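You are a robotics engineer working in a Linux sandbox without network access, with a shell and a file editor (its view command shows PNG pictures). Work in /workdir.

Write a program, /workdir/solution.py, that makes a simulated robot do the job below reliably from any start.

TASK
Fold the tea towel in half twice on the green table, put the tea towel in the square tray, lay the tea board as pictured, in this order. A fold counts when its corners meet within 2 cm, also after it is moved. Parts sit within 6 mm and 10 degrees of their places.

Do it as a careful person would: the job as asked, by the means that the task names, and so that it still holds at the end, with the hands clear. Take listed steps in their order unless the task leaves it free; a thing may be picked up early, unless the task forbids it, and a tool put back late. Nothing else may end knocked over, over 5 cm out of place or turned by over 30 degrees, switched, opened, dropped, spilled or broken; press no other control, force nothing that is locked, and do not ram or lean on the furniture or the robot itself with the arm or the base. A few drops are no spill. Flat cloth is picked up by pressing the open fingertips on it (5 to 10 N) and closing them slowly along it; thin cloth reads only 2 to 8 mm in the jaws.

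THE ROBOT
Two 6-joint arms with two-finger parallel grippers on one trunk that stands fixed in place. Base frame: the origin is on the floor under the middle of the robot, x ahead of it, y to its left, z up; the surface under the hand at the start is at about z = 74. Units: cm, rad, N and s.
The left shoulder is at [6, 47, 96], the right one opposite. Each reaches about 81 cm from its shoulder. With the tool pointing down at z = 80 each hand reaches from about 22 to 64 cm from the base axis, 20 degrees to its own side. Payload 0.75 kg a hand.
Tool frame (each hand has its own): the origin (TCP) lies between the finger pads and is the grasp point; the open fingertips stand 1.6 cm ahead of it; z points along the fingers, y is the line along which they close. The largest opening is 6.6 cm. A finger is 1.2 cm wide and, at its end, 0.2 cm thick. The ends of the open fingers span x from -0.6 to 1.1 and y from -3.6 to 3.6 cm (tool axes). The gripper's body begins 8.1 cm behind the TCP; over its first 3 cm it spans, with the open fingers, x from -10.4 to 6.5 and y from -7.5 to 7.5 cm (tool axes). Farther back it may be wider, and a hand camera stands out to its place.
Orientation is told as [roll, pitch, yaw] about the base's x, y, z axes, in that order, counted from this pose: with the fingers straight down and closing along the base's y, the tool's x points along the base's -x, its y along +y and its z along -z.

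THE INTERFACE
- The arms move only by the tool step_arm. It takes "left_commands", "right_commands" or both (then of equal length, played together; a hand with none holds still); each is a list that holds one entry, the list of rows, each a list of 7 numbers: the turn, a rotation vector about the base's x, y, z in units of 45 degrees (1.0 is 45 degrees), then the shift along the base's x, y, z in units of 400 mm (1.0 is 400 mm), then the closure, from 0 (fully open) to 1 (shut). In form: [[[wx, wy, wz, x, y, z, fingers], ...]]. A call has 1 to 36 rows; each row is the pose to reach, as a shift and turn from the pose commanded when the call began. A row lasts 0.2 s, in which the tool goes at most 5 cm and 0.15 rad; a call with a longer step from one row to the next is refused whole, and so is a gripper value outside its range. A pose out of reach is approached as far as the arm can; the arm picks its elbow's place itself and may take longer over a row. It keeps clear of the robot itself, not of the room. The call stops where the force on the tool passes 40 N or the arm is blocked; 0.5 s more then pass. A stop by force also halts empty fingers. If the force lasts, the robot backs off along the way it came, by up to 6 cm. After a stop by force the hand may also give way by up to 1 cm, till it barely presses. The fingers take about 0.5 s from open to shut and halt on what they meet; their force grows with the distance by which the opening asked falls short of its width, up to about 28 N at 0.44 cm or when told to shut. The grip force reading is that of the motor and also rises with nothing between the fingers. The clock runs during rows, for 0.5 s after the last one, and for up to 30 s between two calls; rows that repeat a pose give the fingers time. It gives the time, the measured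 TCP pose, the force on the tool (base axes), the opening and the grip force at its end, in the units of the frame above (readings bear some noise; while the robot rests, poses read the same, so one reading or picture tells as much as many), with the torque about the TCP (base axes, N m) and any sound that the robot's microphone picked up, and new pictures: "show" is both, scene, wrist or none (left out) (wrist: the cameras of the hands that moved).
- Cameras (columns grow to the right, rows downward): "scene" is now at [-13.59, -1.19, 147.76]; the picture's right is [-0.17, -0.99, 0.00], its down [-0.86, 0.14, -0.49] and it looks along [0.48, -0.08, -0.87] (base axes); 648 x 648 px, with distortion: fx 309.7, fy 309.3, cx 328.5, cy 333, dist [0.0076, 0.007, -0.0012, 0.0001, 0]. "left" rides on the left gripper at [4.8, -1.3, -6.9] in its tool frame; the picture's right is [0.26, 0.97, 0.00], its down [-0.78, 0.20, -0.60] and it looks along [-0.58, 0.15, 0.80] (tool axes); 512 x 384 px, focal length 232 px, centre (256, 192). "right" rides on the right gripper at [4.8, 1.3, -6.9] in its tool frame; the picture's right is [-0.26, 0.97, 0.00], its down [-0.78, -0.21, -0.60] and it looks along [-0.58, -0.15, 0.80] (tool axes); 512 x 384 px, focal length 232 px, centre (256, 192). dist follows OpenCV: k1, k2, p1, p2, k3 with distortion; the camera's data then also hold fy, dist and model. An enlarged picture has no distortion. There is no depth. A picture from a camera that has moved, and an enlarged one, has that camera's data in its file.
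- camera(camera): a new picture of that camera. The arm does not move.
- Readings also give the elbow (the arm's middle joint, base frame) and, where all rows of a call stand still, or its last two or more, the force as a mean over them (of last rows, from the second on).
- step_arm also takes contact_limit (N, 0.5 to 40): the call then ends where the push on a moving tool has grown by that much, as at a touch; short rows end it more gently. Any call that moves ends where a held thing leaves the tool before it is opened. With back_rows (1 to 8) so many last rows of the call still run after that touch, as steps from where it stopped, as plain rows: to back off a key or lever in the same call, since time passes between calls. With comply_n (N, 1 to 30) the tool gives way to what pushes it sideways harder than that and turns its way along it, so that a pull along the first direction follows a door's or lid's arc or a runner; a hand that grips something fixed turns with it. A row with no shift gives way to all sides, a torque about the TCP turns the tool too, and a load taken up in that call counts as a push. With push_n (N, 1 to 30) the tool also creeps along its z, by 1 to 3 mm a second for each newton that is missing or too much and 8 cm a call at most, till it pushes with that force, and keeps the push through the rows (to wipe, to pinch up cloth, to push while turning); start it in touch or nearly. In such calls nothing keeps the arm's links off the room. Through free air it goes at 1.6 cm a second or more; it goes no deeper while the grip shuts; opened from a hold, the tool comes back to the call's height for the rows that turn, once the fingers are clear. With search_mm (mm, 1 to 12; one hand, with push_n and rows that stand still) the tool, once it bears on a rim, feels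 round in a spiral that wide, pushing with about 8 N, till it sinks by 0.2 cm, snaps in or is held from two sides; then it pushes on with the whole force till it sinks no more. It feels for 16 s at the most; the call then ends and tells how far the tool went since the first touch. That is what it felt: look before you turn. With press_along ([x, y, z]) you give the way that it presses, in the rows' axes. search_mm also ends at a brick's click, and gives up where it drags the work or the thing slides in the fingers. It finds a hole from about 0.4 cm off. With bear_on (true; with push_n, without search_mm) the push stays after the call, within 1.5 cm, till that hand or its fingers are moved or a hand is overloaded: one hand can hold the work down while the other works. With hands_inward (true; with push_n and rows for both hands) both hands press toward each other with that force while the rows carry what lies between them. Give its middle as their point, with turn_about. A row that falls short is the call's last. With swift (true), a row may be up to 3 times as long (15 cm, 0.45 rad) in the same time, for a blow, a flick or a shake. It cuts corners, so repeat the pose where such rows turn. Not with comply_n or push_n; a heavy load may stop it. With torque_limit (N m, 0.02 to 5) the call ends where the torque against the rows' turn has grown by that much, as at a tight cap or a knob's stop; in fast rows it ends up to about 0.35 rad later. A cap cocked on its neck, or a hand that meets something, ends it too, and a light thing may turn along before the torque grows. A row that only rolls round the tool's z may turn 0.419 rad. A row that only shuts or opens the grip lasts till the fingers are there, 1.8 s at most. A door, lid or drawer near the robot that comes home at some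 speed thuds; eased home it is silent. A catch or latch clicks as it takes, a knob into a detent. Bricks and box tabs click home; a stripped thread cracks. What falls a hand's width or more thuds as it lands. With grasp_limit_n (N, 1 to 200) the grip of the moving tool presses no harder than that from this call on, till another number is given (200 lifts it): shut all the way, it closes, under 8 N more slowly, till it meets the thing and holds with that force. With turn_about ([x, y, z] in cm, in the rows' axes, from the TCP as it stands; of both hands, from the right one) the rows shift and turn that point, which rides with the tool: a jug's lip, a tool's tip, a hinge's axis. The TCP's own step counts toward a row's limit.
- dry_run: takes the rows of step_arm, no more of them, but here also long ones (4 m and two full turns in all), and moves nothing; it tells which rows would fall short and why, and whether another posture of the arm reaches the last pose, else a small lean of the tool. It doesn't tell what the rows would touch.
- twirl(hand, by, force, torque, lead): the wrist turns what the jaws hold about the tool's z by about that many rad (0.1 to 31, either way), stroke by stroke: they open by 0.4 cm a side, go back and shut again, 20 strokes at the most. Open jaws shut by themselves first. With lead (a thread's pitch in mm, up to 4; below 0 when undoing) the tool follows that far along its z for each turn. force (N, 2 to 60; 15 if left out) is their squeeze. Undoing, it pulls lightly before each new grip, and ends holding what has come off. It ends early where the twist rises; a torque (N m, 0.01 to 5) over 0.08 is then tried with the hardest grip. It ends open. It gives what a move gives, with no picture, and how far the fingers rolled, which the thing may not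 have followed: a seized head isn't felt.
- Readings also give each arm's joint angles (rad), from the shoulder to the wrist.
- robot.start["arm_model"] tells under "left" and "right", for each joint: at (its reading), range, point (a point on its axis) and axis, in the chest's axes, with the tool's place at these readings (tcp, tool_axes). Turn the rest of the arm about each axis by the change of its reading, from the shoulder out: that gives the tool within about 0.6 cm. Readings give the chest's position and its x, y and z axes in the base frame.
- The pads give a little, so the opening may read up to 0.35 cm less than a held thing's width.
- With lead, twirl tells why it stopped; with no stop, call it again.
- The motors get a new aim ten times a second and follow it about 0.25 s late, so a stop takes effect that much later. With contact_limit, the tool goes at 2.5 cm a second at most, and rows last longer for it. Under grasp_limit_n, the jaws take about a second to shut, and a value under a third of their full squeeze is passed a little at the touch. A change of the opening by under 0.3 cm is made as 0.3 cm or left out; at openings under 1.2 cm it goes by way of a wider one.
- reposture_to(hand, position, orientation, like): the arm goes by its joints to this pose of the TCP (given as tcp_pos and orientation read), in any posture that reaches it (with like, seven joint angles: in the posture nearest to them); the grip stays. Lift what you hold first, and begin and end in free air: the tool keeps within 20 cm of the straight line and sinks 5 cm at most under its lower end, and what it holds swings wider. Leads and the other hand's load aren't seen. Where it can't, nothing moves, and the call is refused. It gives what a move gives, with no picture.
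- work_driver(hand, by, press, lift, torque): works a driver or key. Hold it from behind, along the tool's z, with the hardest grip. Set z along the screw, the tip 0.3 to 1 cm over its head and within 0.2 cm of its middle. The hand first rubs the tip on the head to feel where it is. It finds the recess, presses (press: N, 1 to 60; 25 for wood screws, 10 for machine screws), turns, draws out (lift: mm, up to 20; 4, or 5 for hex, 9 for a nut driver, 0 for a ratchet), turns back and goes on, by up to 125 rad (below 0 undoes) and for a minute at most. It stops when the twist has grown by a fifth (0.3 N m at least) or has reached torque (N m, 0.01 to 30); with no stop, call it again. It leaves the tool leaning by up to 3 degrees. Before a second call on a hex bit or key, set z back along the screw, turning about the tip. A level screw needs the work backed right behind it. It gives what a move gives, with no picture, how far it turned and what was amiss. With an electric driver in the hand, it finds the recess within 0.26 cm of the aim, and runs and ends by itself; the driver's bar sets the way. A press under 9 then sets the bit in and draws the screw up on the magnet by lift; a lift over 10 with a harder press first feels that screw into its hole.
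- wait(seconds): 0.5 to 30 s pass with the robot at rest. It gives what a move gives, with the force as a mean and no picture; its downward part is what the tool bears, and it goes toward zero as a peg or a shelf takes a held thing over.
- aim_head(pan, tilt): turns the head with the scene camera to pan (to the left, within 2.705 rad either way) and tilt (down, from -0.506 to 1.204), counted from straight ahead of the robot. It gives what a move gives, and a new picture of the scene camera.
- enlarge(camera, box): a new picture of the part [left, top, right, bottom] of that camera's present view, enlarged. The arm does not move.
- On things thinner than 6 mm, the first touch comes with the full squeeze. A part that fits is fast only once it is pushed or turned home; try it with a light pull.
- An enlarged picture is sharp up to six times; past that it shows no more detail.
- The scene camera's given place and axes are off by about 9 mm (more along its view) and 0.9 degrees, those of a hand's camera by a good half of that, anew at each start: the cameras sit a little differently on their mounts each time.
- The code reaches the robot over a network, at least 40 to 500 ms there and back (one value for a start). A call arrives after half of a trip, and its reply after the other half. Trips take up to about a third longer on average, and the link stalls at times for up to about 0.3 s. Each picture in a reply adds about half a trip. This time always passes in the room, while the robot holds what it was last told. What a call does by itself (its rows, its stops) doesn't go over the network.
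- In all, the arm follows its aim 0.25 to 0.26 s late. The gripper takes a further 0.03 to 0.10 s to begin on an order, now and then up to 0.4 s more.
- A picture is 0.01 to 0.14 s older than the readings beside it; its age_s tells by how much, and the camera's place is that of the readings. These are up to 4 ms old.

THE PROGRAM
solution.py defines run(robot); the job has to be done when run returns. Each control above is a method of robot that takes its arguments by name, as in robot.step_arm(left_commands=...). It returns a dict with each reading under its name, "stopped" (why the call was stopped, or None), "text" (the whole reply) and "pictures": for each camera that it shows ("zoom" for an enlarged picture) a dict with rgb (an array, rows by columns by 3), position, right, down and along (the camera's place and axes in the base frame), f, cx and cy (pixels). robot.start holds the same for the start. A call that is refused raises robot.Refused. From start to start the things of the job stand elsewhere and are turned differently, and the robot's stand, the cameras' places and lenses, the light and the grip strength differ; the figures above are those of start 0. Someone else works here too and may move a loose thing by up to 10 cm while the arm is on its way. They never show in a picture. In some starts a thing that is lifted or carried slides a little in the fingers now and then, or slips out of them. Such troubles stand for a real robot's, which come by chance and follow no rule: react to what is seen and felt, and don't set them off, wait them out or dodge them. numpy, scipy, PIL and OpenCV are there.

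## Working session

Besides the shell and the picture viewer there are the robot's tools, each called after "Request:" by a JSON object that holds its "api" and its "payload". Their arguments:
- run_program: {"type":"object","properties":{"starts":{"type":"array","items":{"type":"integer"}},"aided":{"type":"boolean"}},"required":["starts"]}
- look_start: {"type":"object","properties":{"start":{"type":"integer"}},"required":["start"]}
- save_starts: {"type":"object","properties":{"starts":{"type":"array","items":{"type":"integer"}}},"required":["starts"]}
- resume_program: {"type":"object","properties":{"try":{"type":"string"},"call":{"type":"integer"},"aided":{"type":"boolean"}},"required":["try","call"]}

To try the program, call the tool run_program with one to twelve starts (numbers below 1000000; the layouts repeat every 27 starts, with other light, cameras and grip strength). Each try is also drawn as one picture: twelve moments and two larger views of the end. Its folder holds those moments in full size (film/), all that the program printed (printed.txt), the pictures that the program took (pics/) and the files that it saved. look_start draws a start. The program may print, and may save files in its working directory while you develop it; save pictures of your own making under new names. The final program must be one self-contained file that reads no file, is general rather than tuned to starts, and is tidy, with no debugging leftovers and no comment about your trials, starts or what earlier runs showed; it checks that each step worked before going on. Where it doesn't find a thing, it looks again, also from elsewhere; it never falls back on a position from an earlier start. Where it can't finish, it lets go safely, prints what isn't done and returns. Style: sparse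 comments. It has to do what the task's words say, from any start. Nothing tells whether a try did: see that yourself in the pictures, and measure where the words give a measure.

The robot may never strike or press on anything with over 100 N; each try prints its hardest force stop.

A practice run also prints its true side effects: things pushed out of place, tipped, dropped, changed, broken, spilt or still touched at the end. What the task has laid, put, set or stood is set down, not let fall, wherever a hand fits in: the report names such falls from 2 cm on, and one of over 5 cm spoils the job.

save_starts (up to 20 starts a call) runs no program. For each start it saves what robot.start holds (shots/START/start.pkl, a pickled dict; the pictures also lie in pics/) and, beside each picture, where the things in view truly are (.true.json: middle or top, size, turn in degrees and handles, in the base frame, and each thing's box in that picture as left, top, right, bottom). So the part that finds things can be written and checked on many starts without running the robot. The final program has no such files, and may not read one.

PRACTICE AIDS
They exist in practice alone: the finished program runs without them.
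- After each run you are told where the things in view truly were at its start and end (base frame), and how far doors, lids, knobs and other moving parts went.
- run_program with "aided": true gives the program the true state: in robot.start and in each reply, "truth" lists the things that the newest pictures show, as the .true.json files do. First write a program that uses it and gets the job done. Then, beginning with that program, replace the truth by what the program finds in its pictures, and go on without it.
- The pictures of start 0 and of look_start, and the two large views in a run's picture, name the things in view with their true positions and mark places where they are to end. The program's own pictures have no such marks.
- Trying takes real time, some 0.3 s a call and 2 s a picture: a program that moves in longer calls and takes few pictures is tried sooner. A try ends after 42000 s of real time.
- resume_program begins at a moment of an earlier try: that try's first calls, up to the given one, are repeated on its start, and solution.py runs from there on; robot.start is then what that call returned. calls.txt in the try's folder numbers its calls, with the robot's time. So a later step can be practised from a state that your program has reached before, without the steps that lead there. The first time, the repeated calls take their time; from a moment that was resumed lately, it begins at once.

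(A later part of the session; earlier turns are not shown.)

View /workdir/pics/a.png

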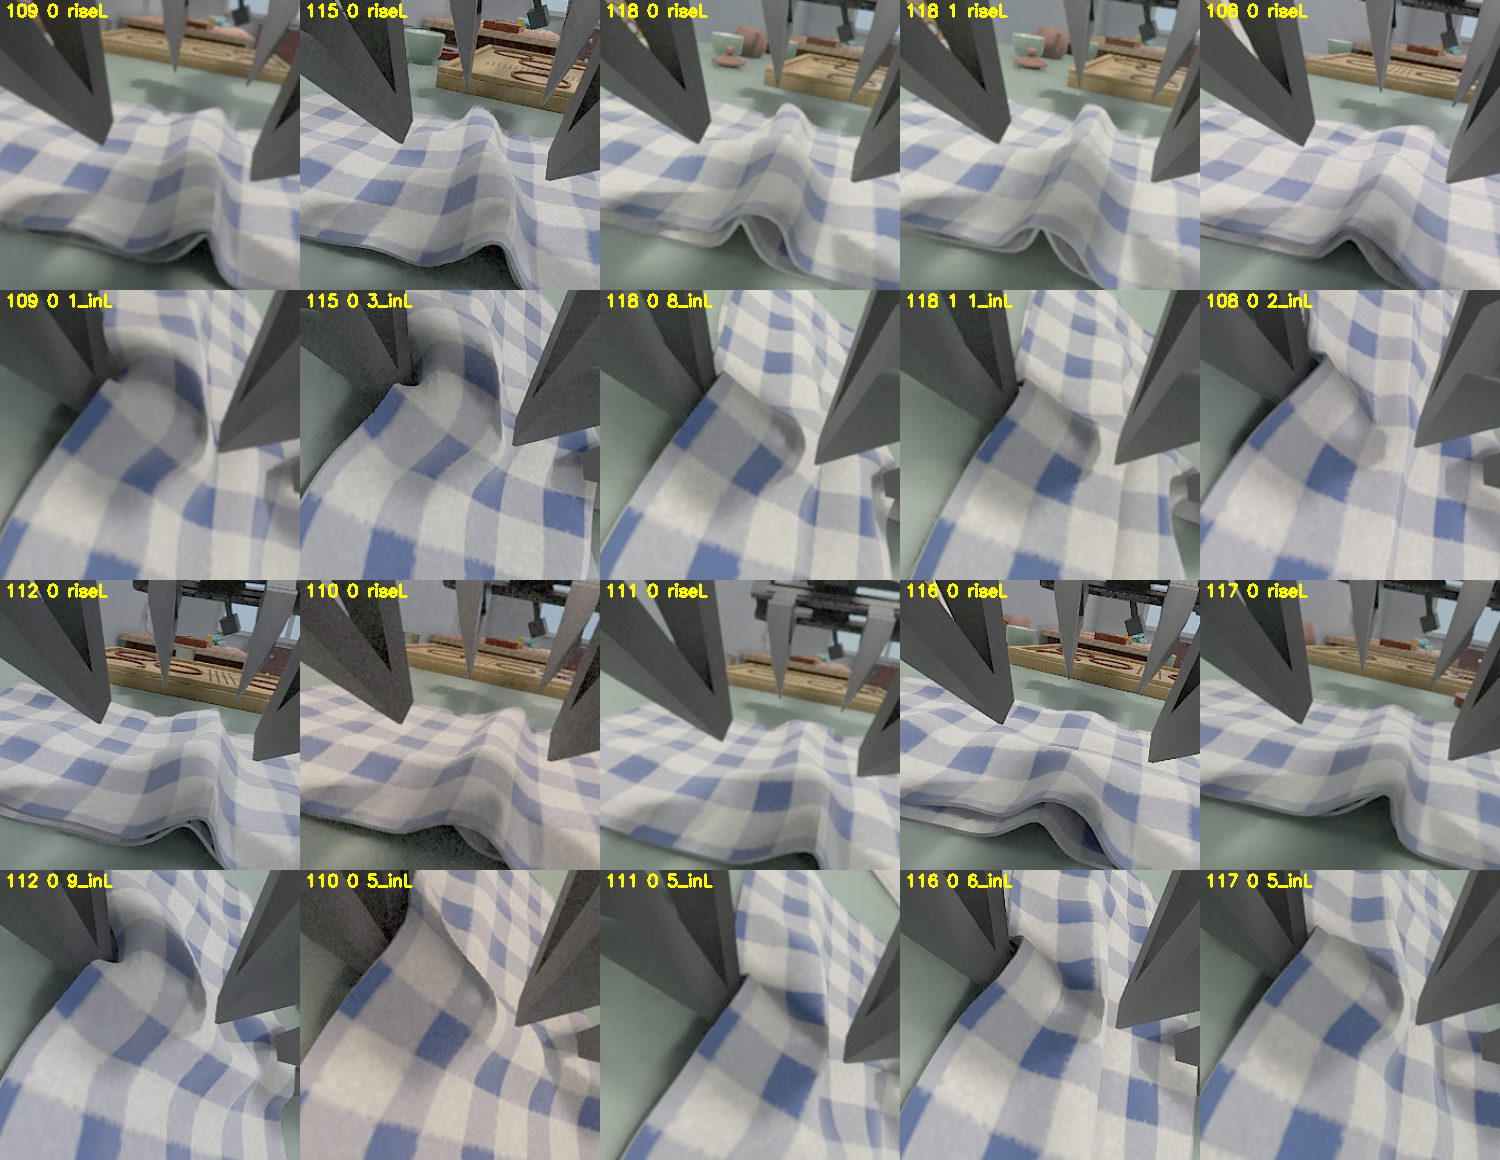

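```bash
cd /workdir && wc -l src/*.py && cat src/h_folder.py | sed -n 1,480p
```

```text
   462 src/a_core.py
   195 src/b_board.py
   175 src/c_things.py
   188 src/d_scene.py
   169 src/e_porter.py
   383 src/f_hands.py
   208 src/g_cloth.py
   919 src/h_folder.py
    41 src/i_main.py
  2740 total


# ---------------------------------------------------------------- handling the towel

PAD = np.array([0.5, 0.0, TIP])
SIDE = {"left": 1, "right": -1}
AHEAD = np.array([1.0, 0.0])
PRESSING = {"press_along": [0, 0, -1]}
PITCHES = np.radians([0, 12, 22, 30, 36, 42, 48, 54, -12, -22, -30])
DRIFT = 0.6
INSET = 3.6
RIDGE_INSET, FLAP, TRAY_FLAP = 1.9, 2.8, 5.3
OUTSIDE, DEPTH, TRAY_DEPTH = -1.5, 2.0, 2.4
HIDDEN = {"left": 0.6, "right": 0.0}
SHRINK = 0.6
SCOOP_ROLL, SCOOP_JAWS = 1.45, 3.8
SCOOP_PITCHES = {0.75: 0.0, 0.7: 0.1, 0.65: 0.2, 0.85: 0.4, 0.6: 0.8, 0.55: 1.6, 0.5: 3.0}
# The steps of turning an end over, as (part of the way, height, pitch, roll), and changes to them with their costs.
TURN = np.array([[0.08, 2.8, 0.78, 1.6], [0.28, 6.5, 1.05, 2.2], [0.48, 9.9, 1.2, 3.1], [0.68, 9.2, 1.2, 3.7],
                 [0.87, 6.0, 1.0, 4.0], [0.96, 3.4, 0.85, 4.15], [1.0, 1.6, 0.78, 4.2]])
DODGES = sorted((1.5 * rise + 4 * abs(pitch) - 4 * roll, (0, rise, pitch, roll))
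                for rise, pitch, roll in product((0, 0.8, 1.6), (0, -0.1, 0.1, -0.2, 0.2, -0.35), (0, -0.3)))
TWIST = 1.9
PATIENCE = 2400


def touching(point, axes):
    return point - axes @ PAD, axes


def holding(hand, xy, height, yaw, lean=np.zeros(2)):
    """The pose with the fingertips at a point, leant along a vector and as much farther out as the reach needs."""
    point = at(xy, TABLE + height)
    leans = lean + np.arange(0, 1.3, 0.01)[:, None] * heading(bearing(hand, point))
    fingers = at(unit(leans) * np.sin(norm(leans))[:, None], -np.cos(norm(leans)))
    stretch = norm(point - (HAND_LENGTH + TIP) * fingers - SHOULDER[hand])
    lean = leans[np.argmin(np.maximum(stretch - 2 * norm(leans), 56.6))]
    return touching(point, tool(yaw, norm(lean), angle_of(lean)))


def clamping(xy, height, yaw, pitch, roll):
    """The pose with the shut fingertips at a point, pointing along the yaw and rolled about themselves."""
    axes = tool(yaw, pitch, yaw) @ rz(roll)
    return at(xy, TABLE + height) - TIP * axes[:, 2], axes


def hand_gap(step):
    left, right = (position + gripper_points(4.0)[0] @ axes.T for position, axes in step.values())
    return cdist(left, right).min()


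def inward_lean(span):
    """How far two hands have to lean toward each other to pinch a span apart without touching."""
    return np.clip(1.0 - 0.034 * span, 0.25, 0.75)


def blend(first, last, part):
    return first + part * (last - first)


def cheapest(ways):
    """Of ways that begin with their cost, the first that costs least."""
    return min(ways, key=lambda way: way[0])


def folded(middle, length):
    """The corners of the folded towel lying straight ahead: near left, near right, far right, far left."""
    return middle + SQUARE[[1, 2, 3, 0]] * [length, TOWEL / 2]


def lengthwise(corners):
    return unit(corners[2:].mean(0) - corners[:2].mean(0))


def mirrored(point, corners):
    """Where a point near the near end comes to lie when that end is laid on the far one."""
    near_left, near_right, far_right, far_left = corners
    near, far = unit(near_right - near_left), unit(far_right - far_left)
    return far_left + ((point - near_left) @ near) * far - ((point - near_left) @ left_of(near)) * left_of(far)


def turning(hand, grip, start, corners, steps):
    """The poses of a hand that turns the near end over like a page; it comes down farther out, its other side up."""
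    end = mirrored(start, corners) + [-0.8, 0.1 + 0.5 * SIDE[hand]]
    spin = wrap(angle_of(mirrored(start + heading(grip.yaw), corners) - mirrored(start, corners)) - grip.yaw)
    return [clamping(blend(start, end, part), height, grip.yaw + spin * part, pitch, -SIDE[hand] * roll)
            for part, height, pitch, roll in steps]


def headroom(swept):
    """How tall a thing may be at each place of the table while the hands go through some poses."""
    points = np.vstack([position + gripper_points(SCOOP_JAWS)[0] @ axes.T for position, axes in swept])
    lowest = np.full(MAP.shape, 99, np.float32)
    np.minimum.at(lowest, MAP.index(points), points[:, 2] - TABLE - 1.3)
    return cv2.erode(lowest, disc(2.4 / MAP.step))


@dataclass
class Grip:
    """A place to pinch the cloth. The fingers close across the yaw and lean along it."""
    xy: np.ndarray
    yaw: float
    pitch: float = 0.0
    tilt: float = 0.0
    floor: float = TABLE
    roll: float = 0.0

    def pose(self, height=0.0):
        axes = turn(self.tilt * at(heading(self.yaw), 0.0)) @ tool(self.yaw, self.pitch, self.yaw) @ rz(self.roll)
        return touching(at(self.xy, self.floor + height + 0.6 * abs(np.sin(self.pitch))), axes)

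    @property
    def lean(self):
        return self.pitch * heading(self.yaw)

    def moved(self, shift):
        return replace(self, xy=self.xy + shift)

    def inside(self, hand, depth):
        """The place of a finger in the arch that this grip has raised, some way inside the border."""
        return self.xy + (depth - RIDGE_INSET) * heading(self.yaw) - 0.2 * SIDE[hand] * left_of(heading(self.yaw))

    def scooping(self, hand, depth, width):
        """This grip rolled over its far finger, which then lies on the table in line with the arch."""
        rolled = replace(self, roll=-SIDE[hand] * SCOOP_ROLL)
        middle = at(self.inside(hand, depth), TABLE - 0.3) + rolled.pose()[1] @ (PAD - [0, SIDE[hand] * width / 2, TIP])
        return replace(rolled, xy=middle[:2], floor=middle[2])


@dataclass
class Page:
    """A hand's part in the second fold: its grips that gather, enter and clamp, and its steps that turn the end over."""
    gather: Grip
    entry: Grip
    end: Grip
    steps: np.ndarray

    def sweep(self, hand, corners):
        scoops = [grip.scooping(hand, depth, SCOOP_JAWS).pose() for grip, depth in ((self.entry, OUTSIDE), (self.entry, DEPTH), (self.end, DEPTH))]
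        return [self.gather.pose(), *scoops, *turning(hand, self.end, self.end.xy, corners, self.steps)]


def poses(grips, height=0.0):
    return {hand: grip.pose(height) for hand, grip in grips.items()}


def together(left, right, gap=2.8):
    """Join the costed grips of two hands into pairs that keep clear of each other, the best first."""
    pairs = sorted(((a + b, {"left": one, "right": two}) for a, one in left for b, two in right), key=lambda pair: pair[0])
    return (pair for pair in pairs if hand_gap(poses(pair[1])) > gap)


class Folder:
    """Spreads the towel, folds it twice and lays it in the tray."""

    def __init__(self, rig, scene, porter):
        self.rig, self.scene, self.porter = rig, scene, porter
        self.place = scene.folding_place()
        self.map_room(scene.loose)
        self.strip, self.square, swept = self.plan_places()
        elbow_room = np.array([self.place[0] - 7, max(self.place[1], -5), 0])
        bare = within(at(self.place, 0.0), FOLDING_SIZE, MAP.xy) | within(elbow_room, np.array([22, 30]), MAP.xy)
        self.headroom = np.where(bare, 0, headroom(swept))

    def plan_places(self):
        """Where the towel lies best when folded once and twice, and the poses that the hands go through there."""
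        grid = Grid((self.edge + TOWEL / 2 + 0.5, self.place[1] - 8), (self.place[0] + 2, self.place[1] + 11), 1.25)
        costs = np.array([[min(self.plan_turning(folded(xy, TOWEL))[0] + self.crowding(at(xy, 0.0), (TOWEL - 1, TOWEL / 2 - 1)), 30)
                           for xy in row] for row in grid.xy])
        costs += ndimage.gaussian_filter(costs, 1.0, mode="constant", cval=15)
        strip = grid.peak(-costs - 0.3 * norm(grid.xy - self.place + [2.3, 0]))
        squares = strip + TOWEL / 4 * AHEAD + Grid((-12, -6), (1, 7), 3).xy.reshape(-1, 2)
        square = min(squares, key=lambda xy: 0.3 * norm(xy - strip - TOWEL / 4 * AHEAD) + self.crowding(at(xy, 0.0), (TOWEL / 2,) * 2)
                     + sum(min(self.plan_taking(folded(xy + [1, miss], TOWEL / 2))[0], 15) for miss in (-1.5, 1.5)))
        pages, (_, grip, helper) = self.plan_turning(folded(strip, TOWEL))[1], self.plan_taking(folded(square, TOWEL / 2))
        if not (pages and helper):
            raise Trouble("there is no room to fold the towel")
        swept = [pose for hand in HANDS for pose in pages[hand].sweep(hand, folded(strip, TOWEL))]
        return strip, square, swept + [helper.pose(), *(grip.scooping("left", depth, SCOOP_JAWS).pose() for depth in (OUTSIDE, TRAY_DEPTH))]

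    def prepare(self):
        """Look over the table, clear the folding place and see how the towel lies."""
        self.scene.survey()
        spread = self.scene.towel.sum() * MAP.step ** 2 > 0.7 * TOWEL ** 2
        self.porter.clear(np.where(spread & grown(self.scene.towel, 2.5 / MAP.step), 0, self.headroom))
        self.map_room()
        if not self.scene.towel.any():
            raise Trouble("the towel is not in sight")
        outline = MAP.outline(self.scene.towel)
        return self.look(outline, floor=self.scene.floor(outline.mean(0)))

    def map_room(self, without=()):
        heights = self.scene.heights(without, towel=0)
        self.room = Room(heights)
        self.free = MAP.distance_to((heights > TABLE) | ~self.scene.ground)
        self.edge = self.scene.front_edge(self.place[1])

    def crowding(self, place, size):
        """What it costs to let the towel cover a rectangle that comes near other things or the table's edge."""
        return 8 * max(0, 1.5 - self.free[within(place, np.array(size), MAP.xy)].min()) ** 2

    def time_used(self):
        return self.rig.reading["time_s"] / PATIENCE

    def look(self, points, margin=3.0, floor=TABLE):
        view = self.rig.look("scene", at(points, floor), margin)
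        middle = (np.min(points, 0) + np.max(points, 0)) / 2
        return Cloth(view, middle, floor, grown(self.scene.pixels_of_things(view), 3), self.scene.ground)

    def effort(self, steps, opening=4.0, apart=2.4, twist=1.0):
        """What a series of poses of one or both hands costs; infinite if one is blocked or out of reach."""
        worst = max(strain(hand, *pose, twist) for step in steps for hand, pose in step.items())
        if worst > 1:
            return np.inf
        spare = min(self.room.spare(*pose, opening) for step in steps for pose in step.values())
        gap = min(hand_gap(step) for step in steps) if len(steps[0]) == 2 else np.inf
        if spare < 0.1 or gap < apart:
            return np.inf
        return 1.5 * worst ** 2 + 3 * max(0, 1 - spare) + 0.5 * max(0, 4 - gap)

    def grips_at(self, hand, xy, yaw, turns=(0.0,), pitches=PITCHES, tilt=0.0, floor=TABLE):
        """The ways to pinch at a point with their costs, the best first."""
        grips = [(Grip(xy, yaw + turned, pitch, tilt, floor), 1.5 * abs(turned) + abs(pitch)) for turned in turns for pitch in pitches]
        ways = [(cost + self.effort([{hand: grip.pose()}]), grip) for grip, cost in grips]
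        return sorted((way for way in ways if way[0] < np.inf), key=lambda way: way[0])

    def follow(self, steps, **options):
        """Go through poses; tells whether that went undisturbed."""
        return not self.rig.move({hand: [(*step[hand], None) for step in steps] for hand in steps[0]}, **options)

    def lift(self, steps):
        """Go through poses after a pinch. The first one takes the pressure off, so that the others are met."""
        return self.follow(steps[:1], speed=1.5) and self.follow(steps[1:], speed=2.5, spin=0.09)

    def tips(self, hand):
        position, axes = self.rig.pose(hand)
        return position + axes @ PAD

    def holds(self, hand):
        return self.rig.closure[hand] == 1 and 0.08 < self.rig.opening(hand) < 2.0

    def hover(self, grips, width):
        near = all(norm(self.rig.position(hand) - grip.pose()[0]) < 8 for hand, grip in grips.items())
        self.rig.move({hand: [(*grip.pose(height), width) for height in (15, 4)[near:]] for hand, grip in grips.items()})

    def press(self, grips, push):
        """Bring the fingertips down on the cloth; tells whether nothing was in the way."""
        aims = {hand: replace(grip, xy=grip.xy - DRIFT * heading(bearing(hand, grip.xy))) for hand, grip in grips.items()}
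        if not all(self.follow([poses(aims, height)], rows=2) for height in (2, 0.7)):
            return False
        self.rig.move({hand: [(None, None, None)] for hand in grips}, rows=5, push_n=push, **PRESSING)
        return all(self.tips(hand)[2] < grip.floor + 2.6 for hand, grip in grips.items())

    def press_true(self, grips, push):
        """Press on the cloth, again with a better aim if the fingertips came down beside their places."""
        rig, aims = self.rig, dict(grips)
        for left in (2, 1, 0):
            if not self.press(aims, push):
                return False
            misses = {hand: self.tips(hand)[:2] - grips[hand].xy for hand in aims}
            aims = {hand: replace(aim, xy=aim.xy - 0.8 * misses[hand]) for hand, aim in aims.items()
                    if np.hypot(misses[hand] @ left_of(heading(aim.yaw)), 0.5 * misses[hand] @ heading(aim.yaw)) > 0.22}
            if not aims or not left:
                return True
            self.follow([{hand: (rig.position(hand) + 3 * UP, rig.axes(hand)) for hand in aims}], rows=2)

    def gather(self, grips, narrow):
        """Press the open fingertips on the cloth and close them part way; gives the grips on the arch that this raises."""
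        rig = self.rig
        self.hover(grips, JAW)
        if not self.press_true(grips, 6.0):
            return None
        before = {hand: self.tips(hand)[:2] for hand in grips}
        rig.move({hand: [(None, None, narrow)] for hand in grips}, rows=5, push_n=6.0, grasp_limit_n=200, **PRESSING)
        return {hand: replace(grip, xy=grip.xy + self.tips(hand)[:2] - before[hand]) for hand, grip in grips.items()}

    def pinch(self, grips, width, least=0.08, attempts=3):
        """Press the open fingertips on the cloth and close them, till they hold at least some thickness."""
        rig = self.rig
        self.hover(grips, width)
        empty = grips
        for attempt in range(attempts):
            if not self.press(empty, 6.0 + attempt):
                return False
            for _ in range(3):
                if not rig.move({hand: [(None, None, 0.0)] for hand in empty}, rows=int(2 + 1.2 * width), push_n=6.0 + attempt, grasp_limit_n=200, **PRESSING):
                    break
            empty = {hand: grip for hand, grip in empty.items() if not self.holds(hand) or rig.opening(hand) < least}
            if not empty:
                break
            rig.move({hand: [(rig.position(hand) + 3 * UP, None, None), (None, None, width + 0.4 * (attempt + 1))]
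                      for hand in empty}, rows=2)
        return not empty

    def release(self, hands, width=3.0, sweep=np.zeros(2)):
        """Open the fingers, moving by sweep meanwhile, and take the hands away."""
        rig = self.rig
        dips = {hand: width / 2 * abs(rig.axes(hand)[2, 1]) for hand in hands}
        rig.move({hand: [(rig.position(hand) + at(sweep, dips[hand]), None, width)] for hand in hands}, rows=4)
        self.leave(hands)

    def unpinch(self, sweep):
        """Open the fingers while they press on the cloth and sweep on, which irons out what they held."""
        rig = self.rig
        ends = {hand: rig.position(hand) + at(sweep, 0.0) for hand in HANDS}
        low = [hand for hand in HANDS if self.tips(hand)[2] < TABLE + 2
               and self.room.spare(ends[hand] - (self.tips(hand)[2] - TABLE - 0.5) * UP, rig.axes(hand), 4.0) > 0.3]
        if len(low) < 2:
            rig.move({hand: [(None, None, 3.0)] for hand in HANDS if hand not in low}, rows=4)
        if low:
            rig.move({hand: [(None, None, None)] for hand in low}, rows=4, push_n=3.0, **PRESSING)
            rig.move({hand: [(ends[hand] + (rig.position(hand) - ends[hand]) * UP, None, 4.0)] for hand in low},
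                     rows=6, push_n=3.0, **PRESSING)
        self.leave(HANDS)

    def leave(self, hands):
        rig = self.rig
        rig.move({hand: [(rig.position(hand) + 3 * UP - 3 * rig.axes(hand)[:, 2], None, None)] for hand in hands}, rows=2)
        rig.park()

    def put_down(self):
        """Lay down whatever the hands still hold, on the folding place."""
        rig = self.rig
        hands = [hand for hand in HANDS if self.holds(hand)]
        if len(hands) == 1 and self.tips(hands[0])[2] > TABLE + 8:
            rig.park([other(hands[0])])
            return self.trail(hands[0])
        if hands:
            rig.move({hand: [(rig.position(hand) - max(self.tips(hand)[2] - TABLE - 2, 0) * UP, None, None)]
                      for hand in hands}, speed=2.5)
        return self.release(HANDS)

    # ------------------------------------------------------------ spreading

    def fetch(self, cloth):
        """Press on the crumpled towel and slide it to where both hands reach all round it."""
        goal = np.array([self.place[0] + 1, np.clip(0, self.place[1] - 5, self.place[1] + 5)])
        ways = [(cost + self.effort([{hand: replace(grip, xy=goal).pose()}]), hand, grip) for hand in HANDS
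                for cost, grip in self.grips_at(hand, cloth.middle, bearing(hand, cloth.middle), (0.0, -0.3, 0.3))[:4]]
        cost, hand, grip = min(ways, key=lambda way: way[0], default=(np.inf,) * 3)
        if cost == np.inf or norm(goal - cloth.middle) < 4:
            return False
        self.hover({hand: grip}, JAW)
        if self.press({hand: grip}, 3.0):
            self.rig.go(hand, at(goal - cloth.middle, 0.0) + self.rig.position(hand), speed=1.0, push_n=3.0, **PRESSING)
        self.leave([hand])
        return True

    def trail(self, hand):
        """Let the towel hang from one hand and draw it out across the folding place."""
        yaw = bearing(hand, self.place)
        strokes = []
        for nearer, direction in product((0, 4, 8), heading(np.arange(0.4, 6.3, np.pi / 4))):
            middle = self.place + [-nearer / 2, SIDE[hand] * nearer]
            stroke = [{hand: holding(hand, middle + along * direction, height, yaw)}
                      for along, height in ((-12, 38), (-12, 38), (-9, 29), (-1, 19), (7, 9), (11, 4), (11, 1.5))]
            strokes.append((self.effort(stroke) + 0.5 * nearer, stroke))
        if self.follow([{hand: holding(hand, blend(self.tips(hand)[:2], self.place, 0.5), 37, yaw)}], speed=3):
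            self.follow(cheapest(strokes)[1], speed=2.2)
        self.release([hand])

    def spread_by_one(self, cloth, attempt):
        """Draw the towel out by a corner, or by what looks most like one."""
        ways = []
        for index, bend, match in cloth.tips:
            xy = cloth.outline[index] + (4.5 if match > 0.9 else 2.5) * left_of(cloth.tangents[index])
            for hand in HANDS:
                for cost, grip in self.grips_at(hand, xy, bearing(hand, xy), (0.0, -0.6, 0.6))[:1]:
                    ways.append((0.1 * cost - match - 0.1 * bend - 0.3 * (match > 0.9), hand, grip))
        if not ways:
            raise Trouble("the towel is out of reach")
        _, hand, grip = sorted(ways, key=lambda way: way[0])[attempt % 3 % len(ways)]
        if self.pinch({hand: grip}, 3.6):
            above = holding(hand, blend(grip.xy, cloth.middle, 0.6), 18, grip.yaw, grip.lean)
            self.follow([{hand: grip.pose(4)}, {hand: above}], speed=2.5)
        self.put_down()

    def hanging(self, ahead, height, span, tilt=0.0):
        """Both hands holding the towel across the folding place, some way ahead of its middle."""
        return {hand: holding(hand, self.place + [ahead, side * span / 2], height, -side * np.pi / 2,
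                              [tilt, -side * inward_lean(span)]) for hand, side in SIDE.items()}

    def lifting(self, grips, middle):
        """From the pinches up to where the towel hangs free, across the folding place."""
        centre = (grips["left"].xy + grips["right"].xy) / 2
        chord = grips["left"].xy - grips["right"].xy
        span, spin = norm(chord) - 0.6, wrap(np.pi / 2 - angle_of(chord))
        steps = [poses(grips, 3)]
        for xy, height, part in ((blend(centre, middle, 0.3), 10, 0.05), (blend(centre, middle, 0.7), 18, 0.2),
                                 (blend(middle, self.place, 0.2), 24, 0.4), (blend(middle, self.place, 0.5), 28, 0.6),
                                 (blend(middle, self.place, 0.8), 30, 0.8), (self.place, 30, 1.0)):
            across = heading(angle_of(chord) + part * spin)
            steps.append({})
            for hand, side in SIDE.items():
                grip = grips[hand]
                yaw = grip.yaw + part * (spin + wrap(-side * np.pi / 2 - spin - grip.yaw))
                lean = blend(grip.lean, -side * inward_lean(span) * across, min(1, 2 * part))
                steps[-1][hand] = holding(hand, xy + side * span / 2 * across, height, yaw, lean)
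        return steps

    def raised(self, step):
        """A step with each hand lifted a little where it would touch something."""
        rises = np.arange(0, 3.6, 0.5)
        return {hand: (position + next((rise for rise in rises if self.room.spare(position + rise * UP, axes, 3.0) > 0.3), 0) * UP, axes)
                for hand, (position, axes) in step.items()}

    def laying(self, span, sense):
        """The cost and the poses of a stroke that lays the hanging towel down, as long as the hands reach.

        Coming down, the hands point onward and go back a little, so that the hem does not get under the towel.
        """
        drop = TOWEL - INSET - 1.7
        parts = np.array([0, 0, 0.04, 0.17, 0.35, 0.58, 0.78, 0.9, 1.03, 1.02, 0.96])
        heights = (drop + 5, drop + 5, drop + 2.8, drop, drop - 3.7, drop - 8.2, 10.5, 7.5, 4.2, 2.2, 0.9)
        tilts = sense * np.array([0, 0, 0, 0, 0, 0.15, 0.35, 0.55, 0.7, 0.65, 0.1])
        edge = self.edge - self.place[0]
        ends = sense * np.array([-17, 9.3])
        best = np.inf, None
        for shift, share in product((0, 1.5, 3, 4.5, 7, 10), (1.0, 0.5)):
            first, last = np.maximum(ends - shift, np.minimum(ends, edge + (0.5 if sense > 0 else 8.5)))
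            level = [self.hanging(ahead, height, span, tilt)
                     for ahead, height, tilt in zip(blend(first, last, parts), heights, share * tilts)]
            steps = list(map(self.raised, level))
            cost = self.effort(steps, 3.0) + 0.2 * shift + 0.6 * (np.ptp(ends) - abs(last - first)) + 3 * (1 - share)
            cost += 0.6 * sum(steps[-1][hand][0][2] - level[-1][hand][0][2] for hand in HANDS)
            best = (cost, steps) if cost < best[0] else best
            if best[0] < 0.2 * shift + 1.5:
                break
        return best

    def plan_spreading(self, cloth, flip=False, crosswise=0.0):
        """The best way to lift the towel with both hands: the grips, the sense of the stroke, whether it is taut."""
        @cache
        def ways(hand, index, sector):
            xy = cloth.outline[index] + INSET * left_of(cloth.tangents[index])
            return self.grips_at(hand, xy, sector * 0.05, (0.0, -0.25, 0.25, -0.5, 0.5))[:16]

        strokes = {sense: self.laying(18.0, sense)[0] + 2.5 * (sense < 0) for sense in (1, -1)}
        best, plan = -np.inf, None
        for worth, first, second, taut in islice(cloth.pairs(crosswise), 120):
            if worth < best + 2:
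                break
            along = angle_of(cloth.outline[second] - cloth.outline[first])
            yaws = along + np.clip(wrap(angle_of(cloth.tangents[[first, second]]) - along), -0.5, 0.5) + [0, np.pi]
            for side, hands in ((1, HANDS[::-1]), (-1, HANDS)):
                if side * np.sin(along) < -0.35:
                    continue
                sense = -side if flip else side
                choices = {hand: ways(hand, index, round(yaw / 0.05)) for hand, index, yaw in zip(hands, (first, second), yaws)}
                for cost, grips in islice(together(**choices), 3):
                    cost += self.effort(self.lifting(grips, cloth.middle), 0.5) + strokes[sense] - min(strokes.values())
                    if worth - cost > best:
                        best, plan = worth - cost, (grips, sense, taut)
        return plan

    def span(self):
        return norm(self.tips("left") - self.tips("right"))

    def stretch(self):
        """Draw the hands apart till the cloth between them holds them back."""
        span = self.span()
        while span < 23 and all(map(self.holds, HANDS)):
            before = span
            stopped = not self.follow([self.hanging(0, 30, span + 2)], rows=3)
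            span = self.span()
            if stopped or span < before + 1.0:
                return span - 1.0
        return span

    def spread_by_two(self, cloth, grips, sense, taut):
        """Lift the towel with both hands and lay it down in one stroke that smooths it."""
        if self.pinch(grips, 3.4) and self.lift(self.lifting(grips, cloth.middle)):
            _, stroke = self.laying(self.span() if taut else self.stretch(), sense)
            if stroke and all(map(self.holds, HANDS)) and self.follow(stroke, speed=2.2):
                return self.unpinch(3.0 * sense * AHEAD)
        return self.put_down()

    def touches(self, hand, xy, floor=TABLE):
        """The ways to press a fingertip on a point with their costs, the best first."""
        return self.grips_at(hand, xy, bearing(hand, xy), (0.0, -0.4, 0.4, -0.8, 0.8), floor=floor)
```

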